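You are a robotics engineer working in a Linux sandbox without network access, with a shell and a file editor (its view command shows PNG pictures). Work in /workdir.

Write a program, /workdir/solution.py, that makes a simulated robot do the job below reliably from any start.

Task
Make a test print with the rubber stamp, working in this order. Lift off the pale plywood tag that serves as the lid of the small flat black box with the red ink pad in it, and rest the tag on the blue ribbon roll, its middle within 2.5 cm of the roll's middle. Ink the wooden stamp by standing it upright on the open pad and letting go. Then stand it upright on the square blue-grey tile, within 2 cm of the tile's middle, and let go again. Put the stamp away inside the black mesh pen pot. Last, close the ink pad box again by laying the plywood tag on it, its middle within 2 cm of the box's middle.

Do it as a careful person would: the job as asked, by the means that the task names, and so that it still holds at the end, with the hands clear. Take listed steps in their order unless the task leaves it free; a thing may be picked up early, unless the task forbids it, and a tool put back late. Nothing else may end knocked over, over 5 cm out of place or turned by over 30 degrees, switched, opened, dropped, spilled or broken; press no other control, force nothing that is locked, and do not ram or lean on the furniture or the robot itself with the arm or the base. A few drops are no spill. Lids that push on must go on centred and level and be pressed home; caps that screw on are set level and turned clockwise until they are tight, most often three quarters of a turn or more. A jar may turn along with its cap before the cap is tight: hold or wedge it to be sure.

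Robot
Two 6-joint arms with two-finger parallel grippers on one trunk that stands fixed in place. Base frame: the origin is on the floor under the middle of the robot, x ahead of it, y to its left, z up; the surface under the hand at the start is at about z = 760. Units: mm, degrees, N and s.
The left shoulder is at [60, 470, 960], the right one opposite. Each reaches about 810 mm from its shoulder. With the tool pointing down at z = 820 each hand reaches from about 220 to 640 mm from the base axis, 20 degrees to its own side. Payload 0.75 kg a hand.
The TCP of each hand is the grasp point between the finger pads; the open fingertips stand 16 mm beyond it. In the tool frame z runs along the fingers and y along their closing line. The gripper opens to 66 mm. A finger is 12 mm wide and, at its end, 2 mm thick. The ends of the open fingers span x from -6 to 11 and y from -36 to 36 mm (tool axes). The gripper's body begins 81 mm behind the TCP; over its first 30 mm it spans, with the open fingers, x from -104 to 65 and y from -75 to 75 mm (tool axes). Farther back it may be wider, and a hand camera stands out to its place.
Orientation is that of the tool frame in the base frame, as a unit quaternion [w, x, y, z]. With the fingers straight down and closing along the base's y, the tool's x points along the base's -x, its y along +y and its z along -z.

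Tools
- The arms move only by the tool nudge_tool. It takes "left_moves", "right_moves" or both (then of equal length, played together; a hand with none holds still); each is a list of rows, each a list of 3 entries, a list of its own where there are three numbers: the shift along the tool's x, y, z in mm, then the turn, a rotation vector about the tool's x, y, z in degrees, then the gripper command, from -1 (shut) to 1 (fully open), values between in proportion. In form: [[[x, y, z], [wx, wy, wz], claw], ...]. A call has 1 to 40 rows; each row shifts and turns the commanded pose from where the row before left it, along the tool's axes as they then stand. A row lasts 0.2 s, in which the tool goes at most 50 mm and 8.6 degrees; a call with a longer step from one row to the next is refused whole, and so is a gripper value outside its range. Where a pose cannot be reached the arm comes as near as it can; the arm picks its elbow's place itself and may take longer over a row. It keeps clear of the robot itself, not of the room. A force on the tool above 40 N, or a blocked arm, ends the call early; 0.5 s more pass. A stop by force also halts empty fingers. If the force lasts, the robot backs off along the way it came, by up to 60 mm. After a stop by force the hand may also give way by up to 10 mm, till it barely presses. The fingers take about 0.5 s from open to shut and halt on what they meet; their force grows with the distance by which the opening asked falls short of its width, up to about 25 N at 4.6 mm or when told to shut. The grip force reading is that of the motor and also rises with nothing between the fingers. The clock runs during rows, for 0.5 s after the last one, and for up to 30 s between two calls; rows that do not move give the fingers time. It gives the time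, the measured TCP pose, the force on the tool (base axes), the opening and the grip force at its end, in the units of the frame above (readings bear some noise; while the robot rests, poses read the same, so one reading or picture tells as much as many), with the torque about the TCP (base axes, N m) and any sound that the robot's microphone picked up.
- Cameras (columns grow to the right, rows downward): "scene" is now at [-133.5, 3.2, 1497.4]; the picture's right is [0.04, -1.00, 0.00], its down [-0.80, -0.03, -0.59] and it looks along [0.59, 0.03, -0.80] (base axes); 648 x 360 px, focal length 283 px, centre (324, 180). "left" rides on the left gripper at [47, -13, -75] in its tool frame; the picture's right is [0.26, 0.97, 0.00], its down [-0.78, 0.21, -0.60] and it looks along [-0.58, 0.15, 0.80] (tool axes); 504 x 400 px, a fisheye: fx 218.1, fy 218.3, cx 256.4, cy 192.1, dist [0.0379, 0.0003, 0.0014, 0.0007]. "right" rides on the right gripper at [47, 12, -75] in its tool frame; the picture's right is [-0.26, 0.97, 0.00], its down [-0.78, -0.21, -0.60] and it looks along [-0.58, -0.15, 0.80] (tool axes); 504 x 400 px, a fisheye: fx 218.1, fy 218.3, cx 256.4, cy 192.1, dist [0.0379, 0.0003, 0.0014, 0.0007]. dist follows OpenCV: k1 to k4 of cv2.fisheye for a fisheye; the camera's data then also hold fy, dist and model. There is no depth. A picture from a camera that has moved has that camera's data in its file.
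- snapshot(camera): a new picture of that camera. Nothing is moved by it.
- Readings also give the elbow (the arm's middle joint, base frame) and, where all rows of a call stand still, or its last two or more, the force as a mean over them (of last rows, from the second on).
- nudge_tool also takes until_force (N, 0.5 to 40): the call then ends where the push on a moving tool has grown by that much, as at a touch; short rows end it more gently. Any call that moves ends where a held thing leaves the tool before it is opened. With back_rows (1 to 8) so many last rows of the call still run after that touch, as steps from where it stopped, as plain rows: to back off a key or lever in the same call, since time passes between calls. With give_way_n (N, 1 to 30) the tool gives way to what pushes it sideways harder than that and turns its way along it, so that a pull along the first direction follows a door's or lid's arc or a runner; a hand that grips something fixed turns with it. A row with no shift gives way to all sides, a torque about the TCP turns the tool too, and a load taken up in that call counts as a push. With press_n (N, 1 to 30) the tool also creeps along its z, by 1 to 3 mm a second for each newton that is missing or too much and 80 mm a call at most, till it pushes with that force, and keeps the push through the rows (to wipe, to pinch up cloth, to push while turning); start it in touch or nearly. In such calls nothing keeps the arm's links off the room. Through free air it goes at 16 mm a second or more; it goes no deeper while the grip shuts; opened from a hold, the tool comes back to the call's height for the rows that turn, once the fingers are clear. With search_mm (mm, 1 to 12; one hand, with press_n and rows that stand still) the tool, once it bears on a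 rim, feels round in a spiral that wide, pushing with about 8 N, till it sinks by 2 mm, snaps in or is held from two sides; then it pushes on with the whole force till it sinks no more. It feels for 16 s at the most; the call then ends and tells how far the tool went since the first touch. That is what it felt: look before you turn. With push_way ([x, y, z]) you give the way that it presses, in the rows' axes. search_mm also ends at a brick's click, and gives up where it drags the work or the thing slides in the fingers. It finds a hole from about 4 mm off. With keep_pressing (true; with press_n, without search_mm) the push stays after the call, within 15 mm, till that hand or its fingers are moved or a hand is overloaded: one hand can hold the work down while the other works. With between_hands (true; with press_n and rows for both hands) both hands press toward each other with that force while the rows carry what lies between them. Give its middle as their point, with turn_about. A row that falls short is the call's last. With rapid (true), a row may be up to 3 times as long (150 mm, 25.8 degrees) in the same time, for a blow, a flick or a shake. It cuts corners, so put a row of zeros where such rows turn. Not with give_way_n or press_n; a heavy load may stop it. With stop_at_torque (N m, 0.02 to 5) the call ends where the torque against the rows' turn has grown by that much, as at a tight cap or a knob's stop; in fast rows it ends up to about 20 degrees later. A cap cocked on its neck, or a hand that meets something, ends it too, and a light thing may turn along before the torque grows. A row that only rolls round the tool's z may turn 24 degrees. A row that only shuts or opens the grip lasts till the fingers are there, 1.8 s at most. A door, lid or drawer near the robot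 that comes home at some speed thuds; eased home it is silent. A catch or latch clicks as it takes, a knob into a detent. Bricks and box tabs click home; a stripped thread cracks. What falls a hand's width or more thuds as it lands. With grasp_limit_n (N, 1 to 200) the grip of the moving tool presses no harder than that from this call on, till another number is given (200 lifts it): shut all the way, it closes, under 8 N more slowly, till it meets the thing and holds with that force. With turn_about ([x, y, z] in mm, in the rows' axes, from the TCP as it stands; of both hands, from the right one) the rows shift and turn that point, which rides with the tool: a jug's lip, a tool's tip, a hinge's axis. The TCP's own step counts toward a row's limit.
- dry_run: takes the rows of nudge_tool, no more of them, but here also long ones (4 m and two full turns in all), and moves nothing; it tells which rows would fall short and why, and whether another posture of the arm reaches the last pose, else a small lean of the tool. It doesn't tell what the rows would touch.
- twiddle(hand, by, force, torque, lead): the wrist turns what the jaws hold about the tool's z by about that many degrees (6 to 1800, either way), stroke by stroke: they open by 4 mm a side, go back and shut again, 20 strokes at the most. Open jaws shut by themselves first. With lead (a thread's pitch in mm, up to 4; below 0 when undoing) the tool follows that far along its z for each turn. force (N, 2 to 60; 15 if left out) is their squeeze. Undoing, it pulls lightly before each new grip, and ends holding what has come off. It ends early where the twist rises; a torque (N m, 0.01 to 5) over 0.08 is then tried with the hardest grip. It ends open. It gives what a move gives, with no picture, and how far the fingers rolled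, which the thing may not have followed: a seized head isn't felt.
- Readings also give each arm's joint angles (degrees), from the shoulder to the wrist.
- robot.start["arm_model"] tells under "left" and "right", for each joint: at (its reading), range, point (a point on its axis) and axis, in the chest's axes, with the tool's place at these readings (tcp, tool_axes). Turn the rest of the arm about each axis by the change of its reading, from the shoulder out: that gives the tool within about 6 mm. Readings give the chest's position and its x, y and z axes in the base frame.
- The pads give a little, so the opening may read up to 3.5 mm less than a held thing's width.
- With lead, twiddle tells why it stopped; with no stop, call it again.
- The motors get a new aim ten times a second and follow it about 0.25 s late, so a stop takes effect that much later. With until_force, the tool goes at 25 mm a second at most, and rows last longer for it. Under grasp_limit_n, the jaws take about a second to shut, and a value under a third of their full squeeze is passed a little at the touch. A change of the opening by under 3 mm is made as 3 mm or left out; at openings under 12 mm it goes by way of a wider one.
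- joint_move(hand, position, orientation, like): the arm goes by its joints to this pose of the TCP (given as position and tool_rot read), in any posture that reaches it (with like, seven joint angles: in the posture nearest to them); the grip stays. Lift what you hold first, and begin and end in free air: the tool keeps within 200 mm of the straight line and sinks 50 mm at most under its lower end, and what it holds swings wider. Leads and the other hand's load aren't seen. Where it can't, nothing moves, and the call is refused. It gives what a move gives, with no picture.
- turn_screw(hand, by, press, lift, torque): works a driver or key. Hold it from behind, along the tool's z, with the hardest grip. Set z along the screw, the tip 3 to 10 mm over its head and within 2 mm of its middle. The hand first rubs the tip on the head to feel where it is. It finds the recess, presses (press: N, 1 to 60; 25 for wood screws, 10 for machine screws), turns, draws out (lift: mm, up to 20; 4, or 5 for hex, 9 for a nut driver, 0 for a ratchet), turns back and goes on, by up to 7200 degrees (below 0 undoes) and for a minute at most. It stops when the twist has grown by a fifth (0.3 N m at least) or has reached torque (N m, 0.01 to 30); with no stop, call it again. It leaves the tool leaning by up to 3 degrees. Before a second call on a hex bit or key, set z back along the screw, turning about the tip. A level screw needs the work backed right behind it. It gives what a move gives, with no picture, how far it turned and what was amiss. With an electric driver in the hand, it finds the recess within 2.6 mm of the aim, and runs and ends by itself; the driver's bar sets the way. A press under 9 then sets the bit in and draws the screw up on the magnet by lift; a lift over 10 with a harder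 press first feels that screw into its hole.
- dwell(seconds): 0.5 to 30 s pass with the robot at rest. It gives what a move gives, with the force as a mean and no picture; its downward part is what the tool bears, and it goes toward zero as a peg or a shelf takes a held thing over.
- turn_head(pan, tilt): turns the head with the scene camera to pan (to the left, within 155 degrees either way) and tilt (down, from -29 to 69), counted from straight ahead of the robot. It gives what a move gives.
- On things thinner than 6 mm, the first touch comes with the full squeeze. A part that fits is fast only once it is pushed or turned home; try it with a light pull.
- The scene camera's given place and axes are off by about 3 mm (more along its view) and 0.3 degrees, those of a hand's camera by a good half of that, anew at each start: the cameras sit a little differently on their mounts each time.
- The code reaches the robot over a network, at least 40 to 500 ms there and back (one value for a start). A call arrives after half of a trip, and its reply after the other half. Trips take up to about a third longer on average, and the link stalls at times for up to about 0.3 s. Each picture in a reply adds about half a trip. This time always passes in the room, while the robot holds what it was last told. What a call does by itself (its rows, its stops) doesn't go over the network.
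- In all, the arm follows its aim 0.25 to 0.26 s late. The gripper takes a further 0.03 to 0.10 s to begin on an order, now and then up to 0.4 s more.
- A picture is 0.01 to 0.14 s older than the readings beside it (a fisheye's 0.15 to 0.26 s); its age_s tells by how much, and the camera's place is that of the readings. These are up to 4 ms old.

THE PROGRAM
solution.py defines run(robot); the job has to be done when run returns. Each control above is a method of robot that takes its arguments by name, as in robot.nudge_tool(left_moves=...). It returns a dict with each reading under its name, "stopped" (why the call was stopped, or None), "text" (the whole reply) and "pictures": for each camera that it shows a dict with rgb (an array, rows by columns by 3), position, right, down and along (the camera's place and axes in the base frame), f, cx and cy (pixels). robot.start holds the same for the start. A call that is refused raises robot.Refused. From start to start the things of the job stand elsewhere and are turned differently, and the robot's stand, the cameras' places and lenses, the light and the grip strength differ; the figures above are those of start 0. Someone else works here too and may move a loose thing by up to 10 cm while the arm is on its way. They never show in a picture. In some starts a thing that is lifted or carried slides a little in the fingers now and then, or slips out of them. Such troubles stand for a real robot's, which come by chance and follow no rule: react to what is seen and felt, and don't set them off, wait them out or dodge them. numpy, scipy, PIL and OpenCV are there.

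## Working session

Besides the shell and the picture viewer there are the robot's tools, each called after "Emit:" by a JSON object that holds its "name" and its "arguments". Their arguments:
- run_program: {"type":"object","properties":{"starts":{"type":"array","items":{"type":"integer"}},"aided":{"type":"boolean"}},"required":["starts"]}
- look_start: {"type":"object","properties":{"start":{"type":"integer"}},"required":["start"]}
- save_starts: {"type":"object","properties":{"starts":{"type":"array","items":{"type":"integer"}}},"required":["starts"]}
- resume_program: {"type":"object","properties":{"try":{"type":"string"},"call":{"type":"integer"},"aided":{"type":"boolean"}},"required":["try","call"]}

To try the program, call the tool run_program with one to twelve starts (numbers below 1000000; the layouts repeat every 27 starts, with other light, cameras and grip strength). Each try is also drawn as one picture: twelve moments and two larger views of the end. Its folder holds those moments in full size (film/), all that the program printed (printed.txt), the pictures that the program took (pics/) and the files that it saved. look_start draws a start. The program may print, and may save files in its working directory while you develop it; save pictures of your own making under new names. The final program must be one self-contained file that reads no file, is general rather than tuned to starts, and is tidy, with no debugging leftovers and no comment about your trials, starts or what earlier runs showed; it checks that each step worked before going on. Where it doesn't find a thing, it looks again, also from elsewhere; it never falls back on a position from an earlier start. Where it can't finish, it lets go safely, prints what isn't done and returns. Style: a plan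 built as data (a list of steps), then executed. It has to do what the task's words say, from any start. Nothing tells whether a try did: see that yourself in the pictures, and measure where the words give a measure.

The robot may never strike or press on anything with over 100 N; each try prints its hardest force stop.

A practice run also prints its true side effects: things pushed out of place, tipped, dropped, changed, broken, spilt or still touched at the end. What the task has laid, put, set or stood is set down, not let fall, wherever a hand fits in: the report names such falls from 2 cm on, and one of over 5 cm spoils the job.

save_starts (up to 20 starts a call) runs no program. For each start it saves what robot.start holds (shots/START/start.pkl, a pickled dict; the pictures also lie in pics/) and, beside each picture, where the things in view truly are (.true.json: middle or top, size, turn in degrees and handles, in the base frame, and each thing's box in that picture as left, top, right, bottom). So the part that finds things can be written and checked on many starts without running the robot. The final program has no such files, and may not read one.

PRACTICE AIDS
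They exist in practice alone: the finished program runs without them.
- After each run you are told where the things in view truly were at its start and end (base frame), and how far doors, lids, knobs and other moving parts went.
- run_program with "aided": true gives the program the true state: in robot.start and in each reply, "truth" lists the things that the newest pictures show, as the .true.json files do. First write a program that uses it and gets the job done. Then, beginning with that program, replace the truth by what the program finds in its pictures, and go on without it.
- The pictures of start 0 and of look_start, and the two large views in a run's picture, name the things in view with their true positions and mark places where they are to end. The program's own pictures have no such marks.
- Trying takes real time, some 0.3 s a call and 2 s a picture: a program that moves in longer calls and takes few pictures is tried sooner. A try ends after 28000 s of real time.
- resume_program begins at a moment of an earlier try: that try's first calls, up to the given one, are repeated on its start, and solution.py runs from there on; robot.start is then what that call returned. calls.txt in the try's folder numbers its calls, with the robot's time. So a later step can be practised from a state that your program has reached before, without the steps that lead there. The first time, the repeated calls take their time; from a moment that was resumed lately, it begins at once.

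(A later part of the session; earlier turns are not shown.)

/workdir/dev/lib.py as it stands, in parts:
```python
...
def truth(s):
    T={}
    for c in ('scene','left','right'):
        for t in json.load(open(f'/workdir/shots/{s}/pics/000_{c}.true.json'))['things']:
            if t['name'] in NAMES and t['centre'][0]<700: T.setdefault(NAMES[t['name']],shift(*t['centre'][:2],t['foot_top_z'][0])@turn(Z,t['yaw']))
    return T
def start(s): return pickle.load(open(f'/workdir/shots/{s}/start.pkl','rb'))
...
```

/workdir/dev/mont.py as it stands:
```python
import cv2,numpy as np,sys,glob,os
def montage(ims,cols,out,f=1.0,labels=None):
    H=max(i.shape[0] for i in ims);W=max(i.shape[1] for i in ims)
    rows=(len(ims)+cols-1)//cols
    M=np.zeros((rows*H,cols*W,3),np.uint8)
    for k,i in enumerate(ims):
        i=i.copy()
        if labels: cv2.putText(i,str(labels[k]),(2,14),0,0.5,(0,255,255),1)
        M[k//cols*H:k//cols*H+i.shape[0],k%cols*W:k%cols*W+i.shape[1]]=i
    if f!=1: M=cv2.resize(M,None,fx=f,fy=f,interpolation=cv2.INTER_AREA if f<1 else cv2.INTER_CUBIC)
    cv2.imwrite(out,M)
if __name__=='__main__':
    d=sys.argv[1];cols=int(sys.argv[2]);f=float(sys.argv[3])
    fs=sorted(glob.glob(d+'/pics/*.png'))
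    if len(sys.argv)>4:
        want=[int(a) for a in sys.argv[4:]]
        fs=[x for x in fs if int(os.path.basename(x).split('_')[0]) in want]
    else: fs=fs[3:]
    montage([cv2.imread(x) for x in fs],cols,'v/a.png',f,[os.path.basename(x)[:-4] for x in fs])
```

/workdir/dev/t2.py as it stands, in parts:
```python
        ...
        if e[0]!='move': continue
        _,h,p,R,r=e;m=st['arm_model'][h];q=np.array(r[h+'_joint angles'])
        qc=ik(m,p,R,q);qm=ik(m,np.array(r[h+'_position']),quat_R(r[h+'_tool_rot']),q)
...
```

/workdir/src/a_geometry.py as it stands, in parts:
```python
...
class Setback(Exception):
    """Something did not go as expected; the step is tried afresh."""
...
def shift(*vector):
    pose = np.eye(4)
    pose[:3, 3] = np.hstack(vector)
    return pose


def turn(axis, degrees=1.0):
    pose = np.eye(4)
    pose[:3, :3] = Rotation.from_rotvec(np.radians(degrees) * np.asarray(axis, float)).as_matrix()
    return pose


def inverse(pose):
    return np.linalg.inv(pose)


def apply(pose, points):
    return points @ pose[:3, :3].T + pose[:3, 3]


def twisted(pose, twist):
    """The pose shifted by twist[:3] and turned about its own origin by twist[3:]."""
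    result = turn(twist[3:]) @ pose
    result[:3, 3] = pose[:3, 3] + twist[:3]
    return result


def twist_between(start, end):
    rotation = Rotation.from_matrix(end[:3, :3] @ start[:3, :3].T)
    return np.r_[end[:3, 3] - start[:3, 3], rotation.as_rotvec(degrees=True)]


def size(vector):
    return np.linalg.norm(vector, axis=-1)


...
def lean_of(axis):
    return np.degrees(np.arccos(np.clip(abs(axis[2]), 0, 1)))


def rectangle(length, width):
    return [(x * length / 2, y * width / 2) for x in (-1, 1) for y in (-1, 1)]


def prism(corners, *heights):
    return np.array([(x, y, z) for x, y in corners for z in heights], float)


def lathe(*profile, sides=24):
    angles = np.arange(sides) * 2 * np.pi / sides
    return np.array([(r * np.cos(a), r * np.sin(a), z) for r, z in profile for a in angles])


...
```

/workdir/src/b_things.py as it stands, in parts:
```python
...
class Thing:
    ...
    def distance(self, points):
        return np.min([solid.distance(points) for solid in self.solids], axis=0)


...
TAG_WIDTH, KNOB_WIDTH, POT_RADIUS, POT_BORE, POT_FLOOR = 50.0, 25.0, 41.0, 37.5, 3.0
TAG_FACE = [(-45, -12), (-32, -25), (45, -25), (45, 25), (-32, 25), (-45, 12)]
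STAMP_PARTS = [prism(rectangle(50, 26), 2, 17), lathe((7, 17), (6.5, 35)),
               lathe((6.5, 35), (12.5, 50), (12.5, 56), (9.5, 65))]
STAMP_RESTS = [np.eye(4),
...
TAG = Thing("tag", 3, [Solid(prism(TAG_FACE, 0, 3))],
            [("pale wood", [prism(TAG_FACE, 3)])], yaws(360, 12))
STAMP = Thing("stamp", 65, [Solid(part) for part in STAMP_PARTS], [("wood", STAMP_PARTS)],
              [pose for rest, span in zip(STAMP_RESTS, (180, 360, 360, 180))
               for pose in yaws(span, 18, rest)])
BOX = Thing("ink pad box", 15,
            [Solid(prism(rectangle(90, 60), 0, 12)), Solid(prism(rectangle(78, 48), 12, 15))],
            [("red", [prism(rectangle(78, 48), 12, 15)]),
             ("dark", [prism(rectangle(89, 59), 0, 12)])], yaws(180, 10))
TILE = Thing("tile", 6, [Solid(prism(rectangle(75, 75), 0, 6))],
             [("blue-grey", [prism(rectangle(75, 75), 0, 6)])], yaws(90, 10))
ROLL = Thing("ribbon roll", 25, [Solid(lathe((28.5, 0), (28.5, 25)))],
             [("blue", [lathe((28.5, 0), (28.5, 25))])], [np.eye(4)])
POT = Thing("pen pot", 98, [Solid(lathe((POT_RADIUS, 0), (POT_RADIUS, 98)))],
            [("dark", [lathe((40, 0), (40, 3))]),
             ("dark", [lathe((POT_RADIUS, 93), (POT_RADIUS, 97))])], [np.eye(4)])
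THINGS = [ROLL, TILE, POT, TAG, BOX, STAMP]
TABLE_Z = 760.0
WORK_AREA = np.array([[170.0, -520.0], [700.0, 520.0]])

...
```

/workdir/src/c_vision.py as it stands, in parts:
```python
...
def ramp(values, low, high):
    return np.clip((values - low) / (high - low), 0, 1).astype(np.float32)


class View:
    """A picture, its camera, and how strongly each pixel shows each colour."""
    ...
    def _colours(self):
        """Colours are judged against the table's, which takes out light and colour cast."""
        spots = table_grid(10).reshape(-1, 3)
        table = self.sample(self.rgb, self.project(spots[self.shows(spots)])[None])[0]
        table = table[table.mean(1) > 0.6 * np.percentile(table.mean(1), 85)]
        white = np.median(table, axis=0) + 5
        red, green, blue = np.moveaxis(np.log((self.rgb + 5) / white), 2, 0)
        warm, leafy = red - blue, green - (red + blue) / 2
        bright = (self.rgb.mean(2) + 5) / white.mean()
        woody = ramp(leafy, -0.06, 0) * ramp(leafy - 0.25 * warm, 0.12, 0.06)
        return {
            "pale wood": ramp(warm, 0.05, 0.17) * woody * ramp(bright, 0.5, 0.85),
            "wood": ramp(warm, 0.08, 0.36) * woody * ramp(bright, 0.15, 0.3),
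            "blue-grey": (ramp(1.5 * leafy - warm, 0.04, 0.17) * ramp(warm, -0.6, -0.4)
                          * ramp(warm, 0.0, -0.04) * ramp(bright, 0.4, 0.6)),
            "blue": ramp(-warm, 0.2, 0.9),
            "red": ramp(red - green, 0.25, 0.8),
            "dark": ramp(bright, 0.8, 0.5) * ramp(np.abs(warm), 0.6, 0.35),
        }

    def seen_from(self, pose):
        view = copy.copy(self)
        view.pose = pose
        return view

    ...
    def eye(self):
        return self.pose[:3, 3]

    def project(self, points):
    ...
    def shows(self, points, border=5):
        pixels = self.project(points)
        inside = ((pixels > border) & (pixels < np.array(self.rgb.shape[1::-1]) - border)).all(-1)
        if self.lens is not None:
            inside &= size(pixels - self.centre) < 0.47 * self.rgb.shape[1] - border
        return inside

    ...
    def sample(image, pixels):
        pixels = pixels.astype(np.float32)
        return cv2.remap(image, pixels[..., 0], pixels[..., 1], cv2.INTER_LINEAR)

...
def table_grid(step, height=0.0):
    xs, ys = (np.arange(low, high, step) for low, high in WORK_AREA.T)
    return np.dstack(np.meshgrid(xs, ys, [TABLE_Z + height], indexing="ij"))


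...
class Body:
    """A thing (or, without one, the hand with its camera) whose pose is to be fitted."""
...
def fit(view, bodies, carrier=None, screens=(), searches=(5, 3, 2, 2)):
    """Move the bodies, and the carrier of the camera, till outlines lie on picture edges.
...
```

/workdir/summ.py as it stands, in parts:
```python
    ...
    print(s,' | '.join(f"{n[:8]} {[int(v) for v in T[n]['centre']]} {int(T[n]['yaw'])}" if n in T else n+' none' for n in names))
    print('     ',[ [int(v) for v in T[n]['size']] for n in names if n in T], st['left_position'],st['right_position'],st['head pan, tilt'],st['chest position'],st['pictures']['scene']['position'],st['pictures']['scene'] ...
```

View /workdir/v/a.png

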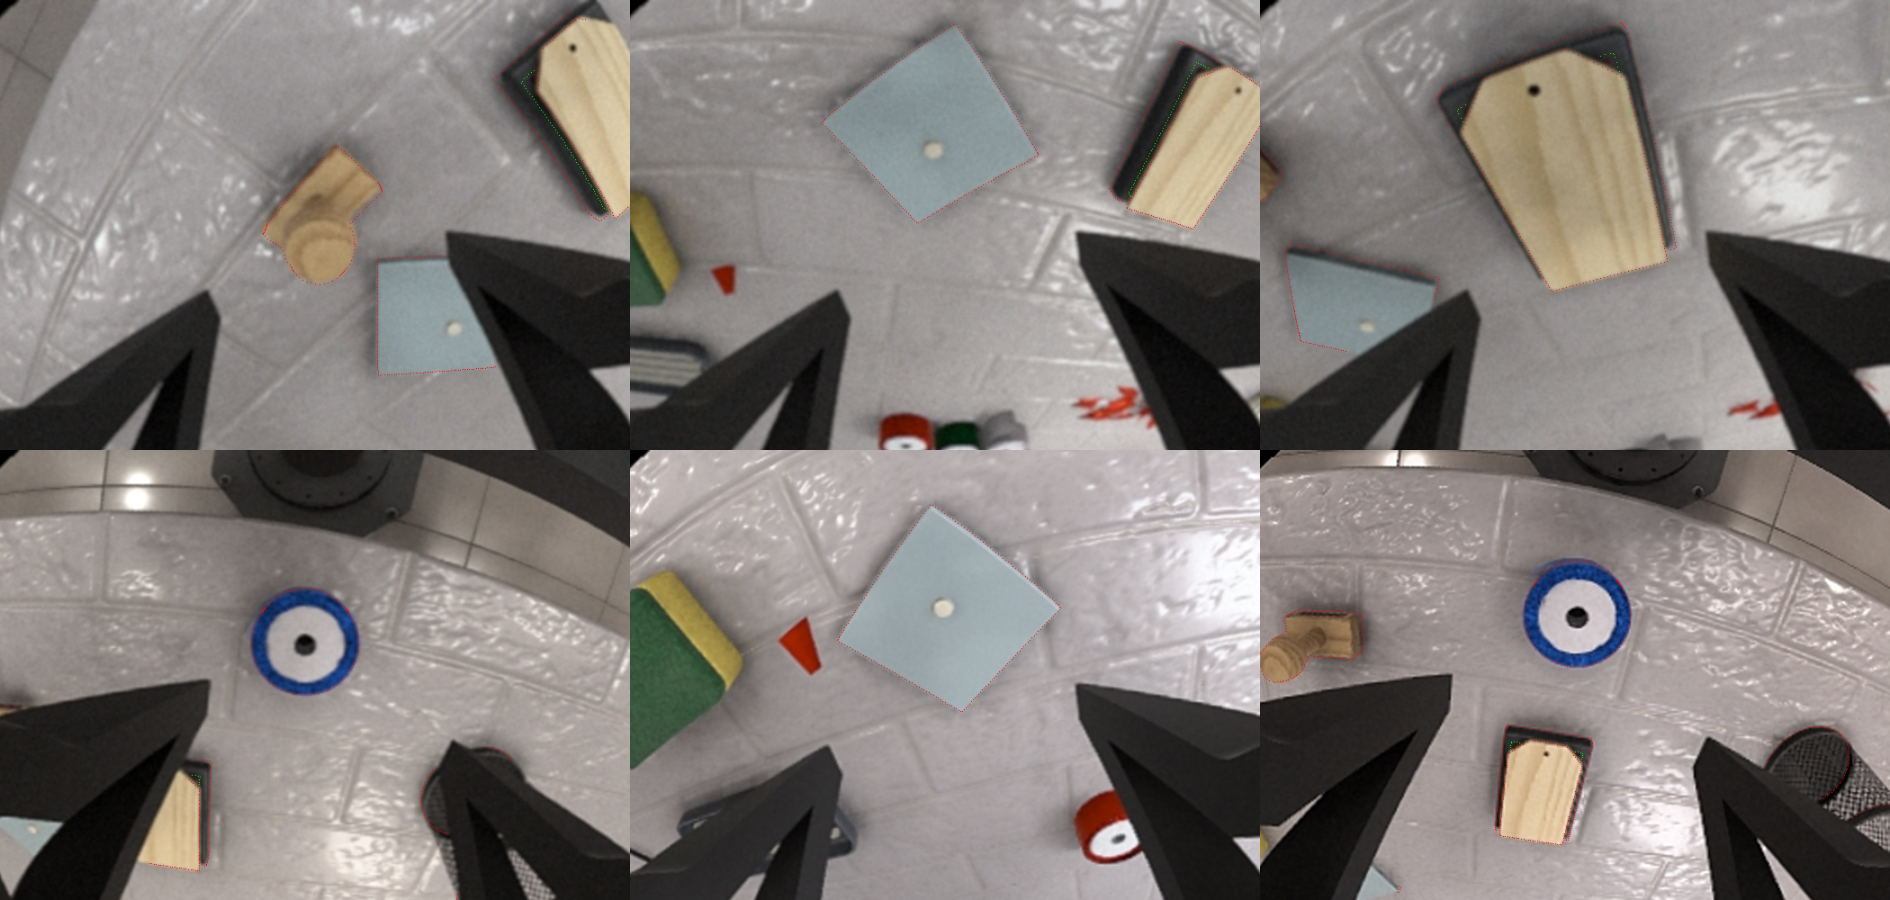

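```bash
cd /workdir; python3 - <<'E'
s=open('src/b_things.py').read()
s=s.replace("TAG_FACE = [(-45, -12), (-32, -25), (45, -25), (45, 25), (-32, 25), (-45, 12)]","TAG_FACE = [(-45, -12), (-33, -25), (45, -25), (45, 25), (-33, 25), (-45, 12)]")
s=s.replace("""[prism(rectangle(50, 26), 2, 17), lathe((7, 17), (6.5, 35)),
               lathe((6.5, 35), (12.5, 50), (12.5, 56), (9.5, 65))]""","""[prism(rectangle(49.6, 25.6), 4, 16), lathe((7, 16), (5.8, 35.5)),
               lathe((5.8, 35.5), (12.7, 51), (11.6, 60), (9, 65))]""")
s=s.replace("prism(rectangle(78, 48), 12, 15)","prism(rectangle(76, 46), 12, 15)").replace("rectangle(89, 59), 0, 12","rectangle(88.5, 59.3), 0, 11.5")
s=s.replace("lathe((40, 0), (40, 3))","lathe((40.3, 0), (40.3, 8))").replace("lathe((POT_RADIUS, 93), (POT_RADIUS, 97))","lathe((POT_RADIUS, 94), (POT_RADIUS, 97))")
open('src/b_things.py','w').write(s)
s=open('src/c_vision.py').read()
s=s.replace("""* ramp(warm, 0.0, -0.04) * ramp(bright, 0.4, 0.6)),""","""* ramp(warm, 0.0, -0.04) * ramp(bright, 0.25, 0.45)),""")
s+='''def candidates(view, thing, others):
    """Poses in which the thing might rest, the likeliest first, each with its score."""
    cell, reach, half = 2.0, 16, 75
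    grid = table_grid(cell)
    pixels, shown = view.project(grid), view.shows(grid)

    def footprint(parts, origin, shape):
        mask = np.zeros(shape, np.uint8)
        for part in parts:
            rays = part - view.eye
            ground = view.eye + rays * ((TABLE_Z - view.eye[2]) / np.minimum(rays[:, 2:], -1))
            corners = np.clip((ground - origin)[:, 1::-1] / cell, -2000, 2000) * 16
            cv2.fillConvexPoly(mask, cv2.convexHull(corners.astype(np.int32)), 1, shift=4)
        return mask

    if thing is STAMP and TAG in others:
        tag = footprint([apply(others[TAG], TAG.solids[0].corners)], grid[0, 0], shown.shape)
        shown &= cv2.dilate(tag, np.ones((3, 3))) == 0
    maps = {colour: view.sample(view.colours[colour], pixels) * shown for colour, _ in thing.marks}
    main = maps[thing.marks[0][0]]
    blobs = cv2.GaussianBlur(main, (0, 0), 7) - cv2.GaussianBlur(main, (0, 0), 20)
    peaks = np.argwhere((blobs == cv2.dilate(blobs, np.ones((21, 21)))) & (blobs > 0.08))
    maps = {colour: np.pad(image, half + reach) for colour, image in maps.items()}
    band = cv2.getStructuringElement(cv2.MORPH_ELLIPSE, (5, 5))
    found = []
    for row, column in sorted(peaks, key=lambda peak: -blobs[tuple(peak)])[:5]:
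        spot, span = grid[row, column], 2 * (half + reach) + 1
        for rest in thing.rests:
            middle = apply(rest, Z * (thing is not POT) * thing.height / 2)
            level = support_level(thing, spot, others)
            seen = spot + (view.eye - spot) * (level + middle[2]) / (view.eye[2] - TABLE_Z)
            pose = shift(seen - middle) @ rest
            score = 0
            for colour, parts in thing.marks:
                mask = footprint([apply(pose, part) for part in parts], spot - half * cell,
                                 (2 * half + 1,) * 2)
                inner, outer = mask - cv2.erode(mask, band), cv2.dilate(mask, band) - mask
                kernel = inner / (inner.sum() + 1.0) - outer / (outer.sum() + 1.0)
                window = maps[colour][row:row + span, column:column + span]
                score += cv2.matchTemplate(window, kernel.astype(np.float32), cv2.TM_CCORR)
            best = np.array(np.unravel_index(np.argmax(score), score.shape))
            found.append((score.max() / len(thing.marks), shift((best - reach) * cell, 0) @ pose))
    return sorted(found, key=lambda item: -item[0])


def support_level(thing, spot, others):
    """Height over the table of whatever the thing would rest on at this spot."""
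    if thing not in (TAG, STAMP):
        return 0.0
    under = [other.height for other, pose in others.items() if other in (BOX, ROLL, TILE)
             and other.distance(apply(inverse(pose), np.r_[spot[:2], TABLE_Z + 3])) < 0]
    return max(under, default=0.0)


'''
open('src/c_vision.py','w').write(s)
E
cat > dev/t8.py <<'E'
exec(open('dev/lib.py').read())
E={t:[] for t in THINGS};t0=time.time()
for s in range(40):
    st=start(s);T=truth(s);v=View(st['pictures']['scene']);line=f'{s}'
    known={}
    for th in (ROLL,TILE,POT,TAG,STAMP):
        c=candidates(v,th,{**known,BOX:T[BOX]})
        if not c: line+=f' {th.name} none';continue
        sc,P=c[0];other=[a for a,Q in c if size(Q[:2,3]-P[:2,3])>40 ][:1]
        b=Body(th,P,(10,10,.01,.01,.01,10));fit(v,[b],searches=(2,2,1.5));known[th]=b.pose
        d=twist_between(T[th],b.pose);sym={TAG:180,STAMP:180,TILE:90}.get(th,1e-9);dy=(d[5]+sym/2)%sym-sym/2
        E[th].append([*d[:2],dy,sc,(other+[0])[0],b.match])
        if size(d[:3])>9 or lean_of(b.pose[:3,2])>5 or abs(dy)>8: print(s,th.name,d,sc,other,b.match)
print((time.time()-t0)/40)
for th,a in E.items():
    if a: a=np.array(a);print(th.name,len(a),'mean',a.mean(0),'sd',a.std(0),'min',a.min(0),'max',a.max(0))
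E
python3 dev/t8.py
```

```text
0 tile [  3.31  10.48  -0.     0.    -0.   178.93] 0.36713663 [np.float32(0.2723641)] 0.6666666666666666
0 pen pot [  4.8    8.43   0.    -0.    -0.   161.37] 0.41908646 [np.float32(0.11425048)] 0.7723577235772358
2 ribbon roll [ 7.78 -7.06  0.    0.   -0.   92.64] 0.29638264 [] 0.7555555555555555
2 tile [ 11.28  -6.94  -0.    -0.     0.   -88.27] 0.32496235 [np.float32(0.24602628)] 0.64
2 pen pot [ 8.24 -6.41  0.   -0.   -0.   50.11] 0.381153 [np.float32(0.10484648)] 0.6907216494845361
2 stamp [   5.07   -7.93   -0.     -0.     -0.   -178.99] 0.3926384 [np.float32(0.28762084)] 0.8297872340425532
5 stamp [  -0.82    1.99   -0.      0.      0.   -167.44] 0.37391323 [np.float32(0.22452444)] 0.8205128205128205
16 tile [ 7.11  8.81 -0.    0.    0.   86.19] 0.3686604 [np.float32(0.2769065)] 0.5857142857142857
16 pen pot [  5.13   8.75   0.    -0.    -0.   141.62] 0.35954267 [np.float32(0.12629062)] 0.6779661016949152
16 tag [ -62.06 -148.2   -15.     -0.     -0.   -179.48] 0.25982347 [np.float32(0.22084142)] 0.46774193548387094
16 stamp [-133.25  648.56   65.   -180.     -0.1    -0.  ] 0.23625815 [np.float32(0.22661294)] 0.26785714285714285
19 pen pot [ 137.26 -512.82   -0.     -0.      0.    -48.7 ] 0.11112022 [np.float32(0.10179981)] 0.3707865168539326
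21 tile [ -13.76    4.03   -0.     -0.      0.   -177.21] 0.35521966 [np.float32(0.2672419)] 0.6724137931034483
21 tag [-11.24   2.16  -0.     0.     0.    -0.62] 0.57214487 [np.float32(0.22347116)] 0.9818181818181818
21 stamp [-12.56   2.99  -0.    -0.    -0.   179.18] 0.374698 [np.float32(0.21903928)] 0.7777777777777778
27 pen pot [  6.65   7.82   0.    -0.    -0.   162.45] 0.40240008 [np.float32(0.12017341)] 0.7610619469026548
28 ribbon roll [ 12.36  -2.11   0.     0.    -0.   165.96] 0.5287612 [] 0.8372093023255814
28 tile [ 11.92  -0.12  -0.    -0.     0.   -90.32] 0.40562788 [np.float32(0.22309625)] 0.7843137254901961
28 pen pot [13.27  0.    0.   -0.   -0.    4.04] 0.35319072 [np.float32(0.089333445)] 0.651685393258427
28 tag [11.78  2.65 -0.    0.    0.    0.2 ] 0.5229941 [np.float32(0.23630619)] 0.9111111111111111
28 stamp [  10.85    0.47    0.      0.     -0.   -176.89] 0.37524453 [np.float32(0.26160496)] 0.8571428571428571
34 ribbon roll [11.14  2.87  0.   -0.   -0.   -6.  ] 0.4347875 [] 0.7446808510638298
34 tile [13.62  2.73 -0.    0.    0.    2.13] 0.41436607 [np.float32(0.2582604)] 0.6779661016949152
34 pen pot [13.63  6.51  0.   -0.    0.    9.83] 0.44172835 [np.float32(0.09395449)] 0.7373737373737373
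34 tag [13.04  3.15 -0.   -0.   -0.    0.5 ] 0.50587 [np.float32(0.19528745)] 0.94
34 stamp [   9.03    1.27    0.      0.      0.   -180.  ] 0.39637378 [np.float32(0.21710116)] 0.6956521739130435
35 ribbon roll [  9.5    0.21   0.    -0.    -0.   162.49] 0.534763 [] 0.9166666666666666
35 tile [  10.64   -0.3    -0.     -0.      0.   -179.86] 0.35222903 [np.float32(0.25178012)] 0.5344827586206896
35 pen pot [ 10.24   2.14   0.    -0.     0.   103.06] 0.47846794 [np.float32(0.113649964)] 0.7619047619047619
39 tag [234.64 613.35 -15.    -0.     0.    90.04] 0.3548863 [np.float32(0.26658466)] 0.5348837209302325
0.8121231377124787
ribbon roll 40 mean [3.37 1.22 0.   0.44 0.   0.89] sd [3.46 3.22 0.   0.1  0.   0.11] min [-6.62 -7.06 -0.    0.25  0.    0.65] max [12.36  7.48  0.    0.58  0.    1.  ]
tile 40 mean [3.71 2.   0.32 0.37 0.26 0.65] sd [4.71 3.7  1.86 0.03 0.03 0.07] min [-13.76  -6.94  -3.81   0.3    0.19   0.49] max [13.62 10.48  3.86  0.43  0.31  0.78]
pen pot 40 mean [  7.58 -10.42  -0.     0.4    0.11   0.7 ] sd [21.13 80.52  0.    0.07  0.02  0.07] min [  -7.6  -512.82   -0.      0.11    0.09    0.37] max [137.26   8.75   0.     0.53   0.16   0.77]
tag 40 mean [ 6.17 13.73 -2.57  0.51  0.23  0.94] sd [38.14 98.89 14.05  0.09  0.05  0.11] min [ -62.06 -148.2   -89.96    0.26    0.15    0.47] max [234.64 613.35   2.03   0.62   0.36   1.  ]
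stamp 40 mean [-2.18 17.35  0.42  0.43  0.24  0.76] sd [ 21.35 101.13   2.64   0.05   0.03   0.1 ] min [-133.25   -7.93   -3.05    0.24    0.19    0.27] max [ 10.85 648.56  12.56   0.55   0.36   0.9 ]
```

```bash
cd /workdir; cat > dev/t9.py <<'E'
exec(open('dev/lib.py').read())
ims=[]
for s in (16,39,19,2):
    st=start(s);v=View(st['pictures']['scene']);g=table_grid(2.6)[::-1,::-1];px=v.project(g)
    ims.append(v.sample(v.rgb,px)[...,::-1].astype(np.uint8))
    for cs in (('pale wood','blue-grey','blue'),('wood','dark','red')):
        ims.append(np.dstack([v.sample(v.colours[c],px)*255 for c in cs[::-1]]).astype(np.uint8))
montage(ims,3,'v/a.png',1.3)
E
python3 dev/t9.py
```

```text
(no output)
```

View /workdir/v/a.png

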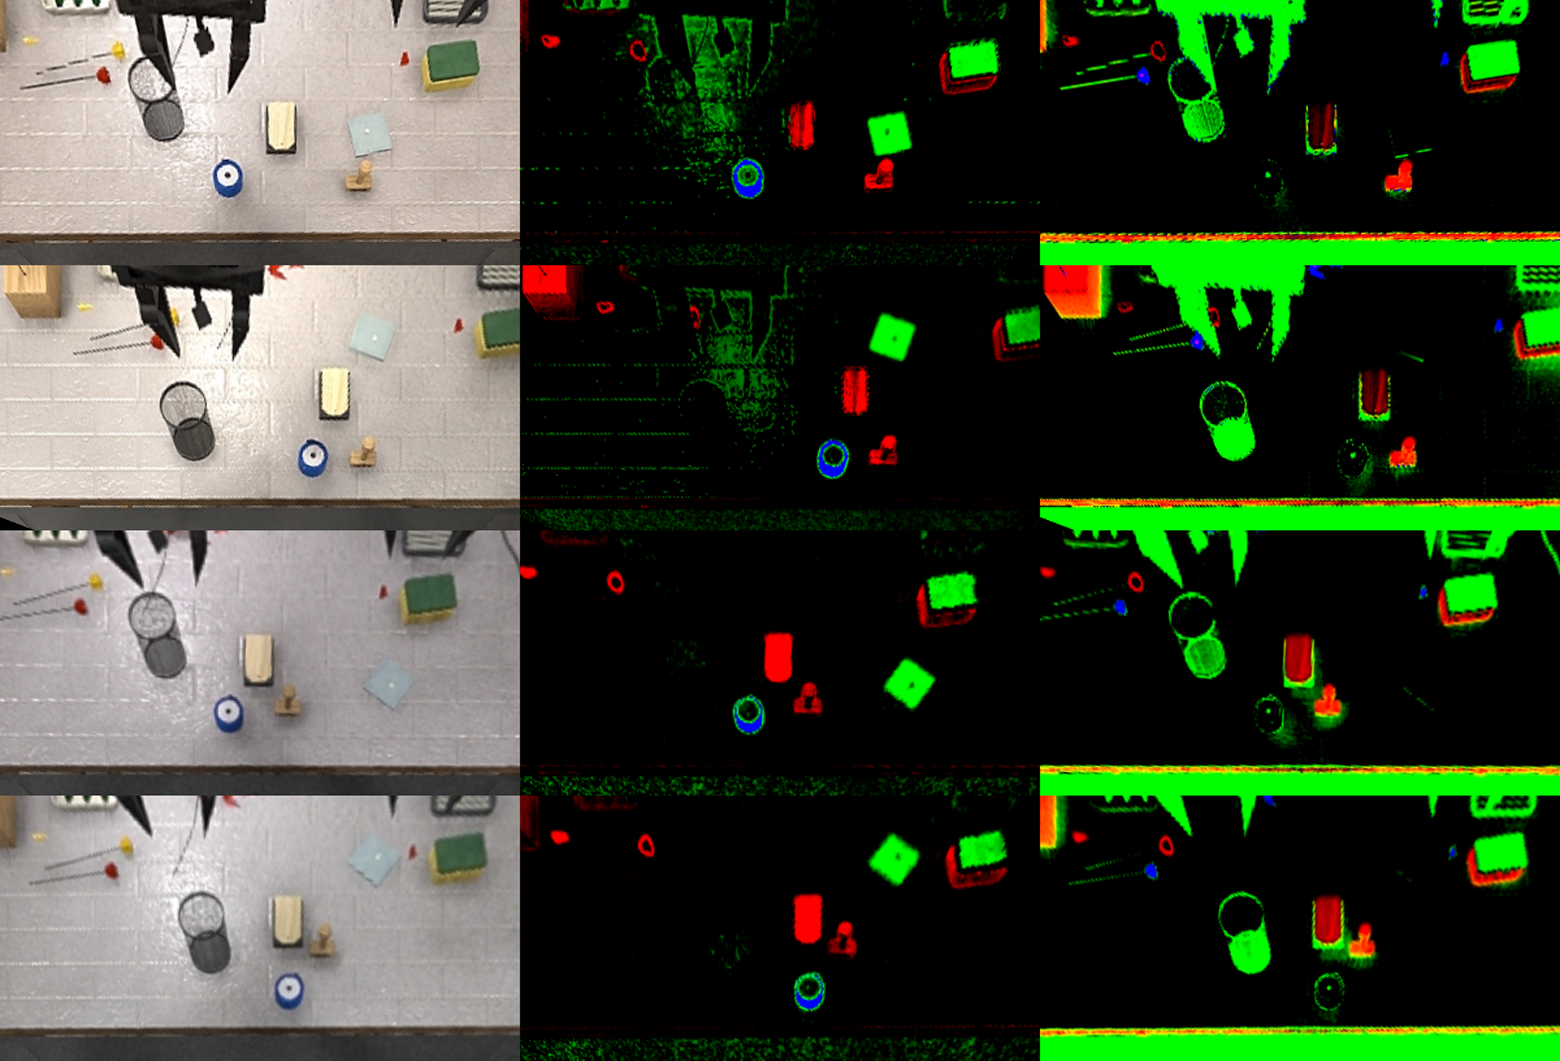

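```bash
cd /workdir; python3 - <<'E'
s=open('src/c_vision.py').read()
a=s.index("        white = np.median(table");b=s.index("    def seen_from")
s=s[:a]+'''        white, rgb = np.median(table, axis=0) + 5, self.rgb + 5
        exposed = np.minimum(white * (rgb / white).max(2, keepdims=True), 260)
        red, green, blue = np.moveaxis(np.log(rgb / exposed), 2, 0)
        warm, leafy = red - blue, green - (red + blue) / 2
        bright = rgb.mean(2) / white.mean()
        woody = ramp(leafy, -0.06, 0) * ramp(leafy - 0.2 * warm, 0.11, 0.06)
        return {
            "pale wood": ramp(green - blue, 0.035, 0.11) * woody * ramp(bright, 0.5, 0.85),
            "wood": ramp(warm, 0.08, 0.36) * woody * ramp(bright, 0.15, 0.3),
            "blue-grey": (ramp(green - red, 0.03, 0.1) * ramp(leafy, 0.2, 0.12)
                          * ramp(warm, -0.5, -0.3) * ramp(bright, 0.3, 0.5)),
            "blue": ramp(-warm, 0.2, 0.9),
            "red": ramp(red - green, 0.25, 0.8),
            "dark": ramp(bright, 0.8, 0.5) * ramp(np.abs(warm), 0.6, 0.35),
        }

'''+s[b:]
s=s.replace("cv2.MORPH_ELLIPSE, (5, 5))","cv2.MORPH_ELLIPSE, (9, 9))").replace("-blobs[tuple(peak)])[:5]:","-blobs[tuple(peak)])[:4 + 40 // len(thing.rests)]:")
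open('src/c_vision.py','w').write(s)
s=open('src/b_things.py').read()
s=s.replace("[[170.0, -520.0], [700.0, 520.0]]","[[190.0, -480.0], [720.0, 480.0]]")
open('src/b_things.py','w').write(s)
E
sed -i 's/size(d\[:3\])>9/size(d[:3])>16/' dev/t8.py; python3 dev/t8.py
cat > src/d_arm.py <<'E'
# ---------------------------------------------------------------------- arms

DOWN = np.diag([-1.0, 1.0, -1.0, 1.0])    # fingers down, hand camera on the near side
FULL_GAP = 66.0
ARM_PLAY = np.array([[-0.15, -0.7, -0.3, -0.3, -0.25, -0.25],    # how far each joint's aim
                     [0.15, 0.35, 0.35, 0.3, 0.25, 0.25]])       # leads it, either way


class Arm:
    """One arm: its kinematics, its readings, and how they differ from the truth."""

    def __init__(self, robot, name):
        self.robot, self.name = robot, name
        model = robot.start["arm_model"][name]
        shoulder, elbow, wrist = np.array(model["point"])[[1, 3, 5]]
        self.shoulder = shoulder + robot.start["chest position"]
        self.upper, self.fore, self.hand = size(np.diff([shoulder, elbow, wrist, model["tcp"]],
                                                        axis=0))
        self.note(robot.start)
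        self.aim, self.opening = self.read, FULL_GAP
        self.error = np.zeros(6)    # twist from the read pose to the true one
        self.mount = None           # the hand camera in the tool frame
        self.load = None            # (thing, its pose in the tool frame)

    def note(self, reply):
        self.read = shift(reply[f"{self.name}_position"])
        self.read[:3, :3] = Rotation.from_quat(
            np.roll(reply[f"{self.name}_tool_rot"], -1)).as_matrix()
        self.gap = reply[f"{self.name}_finger_gap"]

    @property
    def pose(self):
        return twisted(self.read, self.error)

    def as_read(self, pose):
        return twisted(pose, -self.error)

    def joints(self, poses):
        """Waist, shoulder, elbow and wrist angles; a straight elbow means out of reach."""
        offset = poses[..., :3, 3] - self.hand * poses[..., :3, 2] - self.shoulder
        waist = np.arctan2(offset[..., 1], offset[..., 0])
        cosine = (size(offset) ** 2 - self.upper ** 2 - self.fore ** 2) / (2 * self.upper * self.fore)
        elbow = np.arccos(np.clip(cosine, -1, 1))
        shoulder = (np.arctan2(size(offset[..., :2]), offset[..., 2])
                    - np.arctan2(self.fore * np.sin(elbow), self.upper + self.fore * np.cos(elbow)))
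        forearm = Rotation.from_euler("ZY", np.stack([waist, shoulder + elbow], -1)).as_matrix()
        hand = np.swapaxes(forearm, -1, -2) @ poses[..., :3, :3]
        wrist = [np.arctan2(hand[..., 1, 2], hand[..., 0, 2]),
                 np.arccos(np.clip(hand[..., 2, 2], -1, 1)),
                 np.arctan2(hand[..., 2, 1], -hand[..., 2, 0])]
        return np.degrees(np.stack([waist, shoulder, elbow, *wrist], -1))

    def pose_at(self, joints):
        waist, shoulder, elbow, roll, pitch, spin = joints
        return (shift(self.shoulder) @ turn(Z, waist) @ turn(Y, shoulder) @ shift(self.upper * Z)
                @ turn(Y, elbow) @ shift(self.fore * Z) @ turn(Z, roll) @ turn(Y, pitch)
                @ turn(Z, spin) @ shift(self.hand * Z))

    def strain(self, poses):
        """How awkward the arm is in these poses; infinite where it can't work."""
        _, shoulder, elbow, roll, pitch, spin = np.moveaxis(self.joints(poses), -1, 0)
        cost = (np.maximum(42 - elbow, 0) ** 2 / 120 + np.maximum(35 - pitch, 0) ** 2 / 150
                + np.maximum(np.abs(spin) - 75, 0) / 40)
        works = ((elbow > 22) & (elbow < 150) & (shoulder < 79) & (np.abs(roll) < 110)
                 & (pitch > 12) & (pitch < 118) & (np.abs(spin) < 160))
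        return np.where(works, cost, np.inf)

    def play(self, poses, **options):
        """Send the aim through these poses, one row each."""
        for first in range(0, len(poses), 40):
            rows = []
            for pose in poses[first:first + 40]:
                step = twist_between(np.eye(4), inverse(self.aim) @ pose)
                rows.append([step[:3].tolist(), step[3:].tolist(), 2 * self.opening / FULL_GAP - 1])
                self.aim = pose
            reply = self.robot.nudge_tool(**{f"{self.name}_moves": rows}, **options)
            self.note(reply)
            if reply["stopped"]:
                self.aim = self.read
                raise Setback(f"the {self.name} arm was stopped: {reply['stopped']}")

    def line(self, start, end, pace=20.0):
        """Poses from start to end, turning the way the joints do, gently at both ends."""
        first, last = self.joints(start), self.joints(end)
        count = int(max(size(end[:3, 3] - start[:3, 3]) / pace,
                        size(twist_between(start, end)[3:]) / 4.5,
                        np.abs(last - first).max() / 4.5)) + 1
        poses = []
        for part in np.arange(1, count + 1) / count:
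            part -= 0.6 * np.sin(2 * np.pi * part) / (2 * np.pi)
            pose = self.pose_at(first + part * (last - first))
            pose[:3, 3] = start[:3, 3] + part * (end[:3, 3] - start[:3, 3])
            poses.append(pose)
        return poses[:-1] + [end]

    def follow(self, waypoints, pace=20.0):
        """Go through true poses, without correcting for the joints' friction."""
        stops = [self.aim, *map(self.as_read, waypoints)]
        self.play([pose for start, end in zip(stops, stops[1:])
                   for pose in self.line(start, end, pace)])

    def settle(self, target, within=1.0, tries=10):
        """Bring the tool to a nearby true pose, leading each joint against its friction."""
        wanted = self.as_read(target)
        goal, before = self.joints(wanted), None
        for _ in range(tries):
            miss = twist_between(self.read, wanted)
            if size(miss * [0.7, 0.7, 1, 0.8, 0.8, 0.5]) < within:
                return
            now = self.joints(self.read)
            lead, way = self.joints(self.aim) - now, goal - now
            pushed = np.where(way > 0, np.maximum(lead, ARM_PLAY[1]), np.minimum(lead, ARM_PLAY[0]))
            if before is not None:
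                pushed += 0.12 * np.sign(way) * (np.abs(now - before) < 0.3 * np.abs(way))
            lead = np.clip(np.where(np.abs(way) > 0.06, pushed, lead), -3.5, 2.5)
            self.play(self.line(self.aim, self.pose_at(goal + lead), pace=6.0))
            before = now

    def grip(self, opening, **options):
        self.opening = min(opening, FULL_GAP)
        self.play([self.aim] * 3, **options)


E
cat src/*.py - > solution.py <<'E'
import pickle
np.set_printoptions(suppress=True,precision=2,linewidth=200)
class Spy:
    def __init__(s,r): s.r=r;s.start=r.start;s.Refused=r.Refused;s.n=0
    def __getattr__(s,k):
        def f(**kw):
            s.n+=1;return getattr(s.r,k)(**kw)
        return f
def run(robot):
    robot=Spy(robot);rng=np.random.default_rng(0)
    L,R=Arm(robot,'left'),Arm(robot,'right')
    L.follow([shift(300,400,1000)@DOWN]);R.follow([shift(300,-400,1000)@DOWN])
    out=[]
    for a,x,y,tilt in ((R,430,-150,0),(R,430,-50,0),(R,430,0,12),(R,300,-200,0),(R,560,0,32),(L,400,200,0),(L,430,50,0),(L,280,0,0)):
        T=shift(x,y,900)@turn(Z,52*(tilt>20))@turn(Y,-tilt)@DOWN
        if a is L and R.read[1,3]>-300: R.follow([shift(300,-400,1000)@DOWN])
        a.follow([shift(0,0,50)@T]);line=f'{a.name} {x} {y}: '
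        for dz,w in ((25,2.),(4,1.),(0,.8),(0,.8),(0,.8)):
            if dz==0: T=twisted(T,rng.normal(size=6)*[1.5,1.5,1,.5,.5,.5])
            n=robot.n;a.settle(shift(0,0,dz)@T,w);line+=f' {robot.n-n}:{twist_between(shift(0,0,dz)@T,a.read).round(1)[:3]}'
        print(line,(a.joints(a.aim)-a.joints(a.read)))
        a.follow([shift(0,0,50)@T])
E
```

```text
5 stamp [  -0.83    1.98   -0.      0.      0.   -167.46] 0.60435253 [np.float32(0.35970435)] 0.8205128205128205
7 stamp [  0.27   4.5    0.     0.     0.   166.49] 0.51919687 [np.float32(0.33896703)] 0.7021276595744681
28 stamp [  11.96    0.65   -0.      0.      0.   -168.35] 0.5662699 [np.float32(0.36388227)] 0.925
34 stamp [  8.41   0.86   0.    -0.     0.   168.25] 0.5361807 [np.float32(0.31355295)] 0.7021276595744681
0.7824619352817536
ribbon roll 40 mean [ 3.4   1.25 -0.    0.6   0.    0.88] sd [3.48 3.25 0.   0.11 0.   0.11] min [-6.62 -7.06 -0.    0.39  0.    0.65] max [12.27  7.66  0.    0.76  0.    1.  ]
tile 40 mean [3.23 1.99 0.   0.54 0.08 0.65] sd [4.76 3.69 1.89 0.04 0.06 0.07] min [-14.25  -7.42  -4.77   0.44   0.     0.48] max [13.07 10.07  5.05  0.61  0.19  0.78]
pen pot 40 mean [ 4.21  2.45 -0.    0.49  0.22  0.7 ] sd [3.94 3.38 0.   0.04 0.03 0.05] min [-7.61 -6.38 -0.    0.4   0.15  0.6 ] max [13.8   8.64  0.    0.57  0.3   0.78]
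tag 40 mean [ 1.97  2.45 -0.23  0.76  0.31  0.97] sd [4.08 3.19 0.8  0.03 0.07 0.03] min [-11.22  -5.44  -1.75   0.69   0.21   0.88] max [13.26  8.81  2.34  0.82  0.63  1.  ]
stamp 40 mean [1.26 1.29 0.09 0.65 0.36 0.77] sd [3.99 3.33 4.28 0.05 0.02 0.06] min [-12.39  -7.92 -13.51   0.52   0.31   0.67] max [11.96  8.55 12.54  0.74  0.42  0.93]
```

Emit:
{"name": "run_program", "arguments": {"starts": [7]}}

```text
start 7: the program ran to its end; ended at 340 s after 276 calls; force stops 0; side effects: none; picture: runs/006_start7/film.png
truly, at the start (base frame, mm): plywood gift tag middle [430.0, 50.0, 776.0], turned 0.0 degrees; ribbon roll middle [269.0, 42.0, 772.0], turned 5.0 degrees; rubber stamp middle [241.0, -89.0, 792.0], turned -90.0 degrees; ink pad middle [430.0, 50.0, 767.0], turned 0.0 degrees; drip tile middle [368.0, -144.0, 763.0], turned 18.0 degrees; pen pot middle [352.0, 261.0, 809.0], turned -14.0 degrees; ribbon end middle [289.0, 61.0, 773.0], its own corners [[298.0, 44.0, 760.0], [276.0, 74.0, 760.0], [276.0, 74.0, 785.0], [298.0, 44.0, 785.0]], 17% lying open; sponge middle [545.0, -280.0, 776.0]; ribbon offcut middle [576.0, -198.0, 761.0], its own corners [[560.0, -188.0, 762.0], [566.0, -208.0, 762.0], [590.0, -203.0, 761.0], [588.0, -195.0, 761.0]], 100% lying open; ribbon flower middle [618.0, 244.0, 775.0], turned -90.0 degrees
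truly, at the end (base frame, mm): plywood gift tag middle [430.0, 50.0, 776.0], turned 0.0 degrees; ribbon roll middle [269.0, 42.0, 772.0], turned 5.0 degrees; rubber stamp middle [241.0, -89.0, 792.0], turned -90.0 degrees; ink pad middle [430.0, 50.0, 767.0], turned 0.0 degrees; drip tile middle [368.0, -144.0, 763.0], turned 18.0 degrees; pen pot middle [352.0, 261.0, 809.0], turned -14.0 degrees; ribbon end middle [289.0, 61.0, 773.0], its own corners [[298.0, 44.0, 760.0], [276.0, 74.0, 760.0], [276.0, 74.0, 785.0], [298.0, 44.0, 785.0]], 17% lying open; sponge middle [545.0, -280.0, 776.0]; glue gun plug middle [570.0, -600.0, 803.0], turned -90.0 degrees; hot glue stick middle [658.0, -295.0, 767.0], turned 0.0 degrees; hot glue stick middle [672.0, -295.0, 767.0], turned 0.0 degrees
right 430 -150:  1:[0.5 0.9 0.3] 2:[ 0.3 -0.2 -0.4] 6:[-0.2  0.4 -0.4] 10:[ 0.4 -0.5 -1. ] 5:[-0.6 -0.2  0.5] [ 0.14  0.8  -0.61 -0.27 -0.07  0.28]
right 430 -50:  3:[-0.4  0.   1.1] 10:[-0.2 -1.4 -0.5] 6:[-0.9 -0.1 -0.1] 8:[-0.2  0.2  0.1] 10:[-1.9  0.8 -2.3] [-0.24 -1.99  0.64  0.04 -0.37 -0.43]
right 430 0:  5:[ 0.3  0.2 -1.6] 9:[-0.8  0.5 -0.4] 10:[ 0.8 -0.6 -3.1] 10:[-0.5  0.8 -0.5] 10:[-2.   2.   5.2] [ 0.1  -1.81  0.91  0.3  -0.75  0.12]
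right 300 -200:  1:[ 0.1 -0.9 -0.8] 9:[0.3 0.1 0.3] 10:[ 1.6  0.4 -0.1] 10:[-0.8 -3.1 -3.2] 2:[-0.7  0.4  0.1] [ 0.1   0.9  -0.94  0.17  0.72  0.04]
right 560 0:  5:[-0.9 -0.9 -0.4] 10:[-2.1 -0.5 -7.3] 10:[2.7 2.  3.5] 10:[-1.2 -0.9 -5.6] 10:[ 0.8 -0.1  2.2] [ 0.02 -1.06 -1.24  0.07  0.58 -0.14]
left 400 200:  1:[-0.5 -1.1  0. ] 4:[-1.  -0.1  0.1] 1:[-0.2  0.4 -0.4] 1:[-0.4  0.2 -0.6] 10:[ 0.8  0.7 -0.2] [-0.57 -1.1  -0.86  0.69  0.59 -0.78]
left 430 50:  6:[-1.8 -0.2 -0.8] 10:[ 0.6  1.2 -1.3] 10:[ 0.4 -1.2  1.7] 3:[-0.6 -0.9 -0.1] 10:[ 1.6 -1.5  3. ] [-0.03 -0.87  0.59  0.08 -0.56 -0.12]
left 280 0:  2:[ 0.1 -0.1  0.1] 6:[ 1.   0.6 -0.4] 6:[-0.3  0.5  0.6] 1:[-0.3  0.4 -0.1] 4:[-0.1  0.4 -0.1] [ 0.22 -1.68 -0.08 -0.43  0.65  0.12]
```

```bash
cd /workdir; ls src; cat src/*.py - > solution.py <<'E'
import pickle
np.set_printoptions(suppress=True,precision=2,linewidth=200)
def run(robot):
    L,R=Arm(robot,'left'),Arm(robot,'right')
    L.follow([shift(300,400,1000)@DOWN]);R.follow([shift(300,-400,1000)@DOWN])
    a=R;out=[]
    T=shift(430,-50,880)@DOWN
    a.follow([shift(0,0,50)@T,T]);q0=a.joints(T)
    for j in (0,1,2,4):
        amp=(1.,2.5,1.5,0,1.)[j]
        for d in np.r_[np.linspace(0,amp,7)[1:],np.linspace(amp,-amp,13)[1:],np.linspace(-amp,0,7)[1:]]:
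            q=q0.copy();q[j]+=d;a.play([a.pose_at(q)]);out.append((j,q-q0,a.joints(a.read)-q0))
    a.follow([shift(0,0,40)@T])
    for k in range(24):
        P=shift(0,0,40-2*k)@T;a.play([P]);out.append((9,a.joints(P)-q0,a.joints(a.read)-q0,twist_between(P,a.read)))
    for k in range(5):
        a.play([P]*(1+k));out.append((9,a.joints(P)-q0,a.joints(a.read)-q0,twist_between(P,a.read)))
    pickle.dump(out,open('log.pkl','wb'))
E
```

```text
a_geometry.py
b_things.py
c_vision.py
d_arm.py
```

Emit:
{"name": "run_program", "arguments": {"starts": [1], "aided": true}}

```text
start 1: the program ran to its end; ended at 123 s after 129 calls; force stops 0; side effects: none; picture: runs/007_start1/film.png
truly, at the start (base frame, mm): plywood gift tag middle [430.0, -50.0, 776.0], turned 0.0 degrees; ribbon roll middle [260.0, 37.0, 772.0], turned -167.0 degrees; rubber stamp middle [273.0, -156.0, 792.0], turned -90.0 degrees; ink pad middle [430.0, -50.0, 767.0], turned 0.0 degrees; drip tile middle [410.0, -278.0, 763.0], turned 90.0 degrees; pen pot middle [422.0, 104.0, 809.0], turned -2.0 degrees; ribbon end middle [242.0, 15.0, 773.0], its own corners [[232.0, 31.0, 760.0], [257.0, 4.0, 760.0], [257.0, 4.0, 785.0], [232.0, 31.0, 785.0]], 18% lying open; ribbon flower middle [618.0, 144.0, 775.0], turned -90.0 degrees; flower heart middle [526.0, 379.0, 766.0], turned -7.0 degrees; flower heart middle [566.0, 348.0, 766.0], turned 0.0 degrees; ribbon petal middle [675.0, 61.0, 762.0], its own corners [[674.0, 73.0, 761.0], [667.0, 55.0, 762.0], [679.0, 53.0, 761.0], [684.0, 66.0, 761.0]], 100% lying open
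truly, at the end (base frame, mm): plywood gift tag middle [430.0, -50.0, 776.0], turned 0.0 degrees; ribbon roll middle [260.0, 37.0, 772.0], turned -167.0 degrees; rubber stamp middle [273.0, -156.0, 792.0], turned -90.0 degrees; ink pad middle [430.0, -50.0, 767.0], turned 0.0 degrees; drip tile middle [410.0, -278.0, 763.0], turned 90.0 degrees; pen pot middle [422.0, 104.0, 809.0], turned -2.0 degrees; ribbon end middle [242.0, 15.0, 773.0], its own corners [[232.0, 31.0, 760.0], [257.0, 4.0, 760.0], [257.0, 4.0, 785.0], [232.0, 31.0, 785.0]], 18% lying open; ribbon petal middle [675.0, 61.0, 762.0], its own corners [[674.0, 73.0, 761.0], [667.0, 55.0, 762.0], [679.0, 53.0, 761.0], [684.0, 66.0, 761.0]], 100% lying open; ribbon flower middle [618.0, 144.0, 775.0], turned -90.0 degrees; ribbon petal middle [701.0, 25.0, 763.0], its own corners [[704.0, 38.0, 761.0], [691.0, 23.0, 763.0], [698.0, 13.0, 763.0], [713.0, 28.0, 761.0]], 100% lying open; ribbon petal middle [697.0, 65.0, 762.0], its own corners [[684.0, 70.0, 760.0], [695.0, 55.0, 762.0], [708.0, 59.0, 766.0], [695.0, 78.0, 763.0]], 100% lying open; ribbon petal middle [707.0, 71.0, 763.0], its own corners [[715.0, 65.0, 765.0], [713.0, 77.0, 764.0], [698.0, 82.0, 760.0], [703.0, 62.0, 762.0]], 100% lying open; ribbon petal middle [716.0, 64.0, 763.0], its own corners [[722.0, 58.0, 764.0], [724.0, 70.0, 763.0], [714.0, 77.0, 761.0], [709.0, 54.0, 760.0]], 100% lying open; flower heart middle [526.0, 379.0, 766.0], turned -7.0 degrees; ribbon petal middle [725.0, 59.0, 763.0], its own corners [[733.0, 47.0, 764.0], [730.0, 73.0, 762.0], [717.0, 60.0, 762.0], [717.0, 48.0, 762.0]], 100% lying open; glued petal middle [615.0, 516.0, 966.0], its own corners [[607.0, 519.0, 958.0], [606.0, 513.0, 978.0], [623.0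, 512.0, 979.0], [624.0, 518.0, 959.0]], 40% lying open
```

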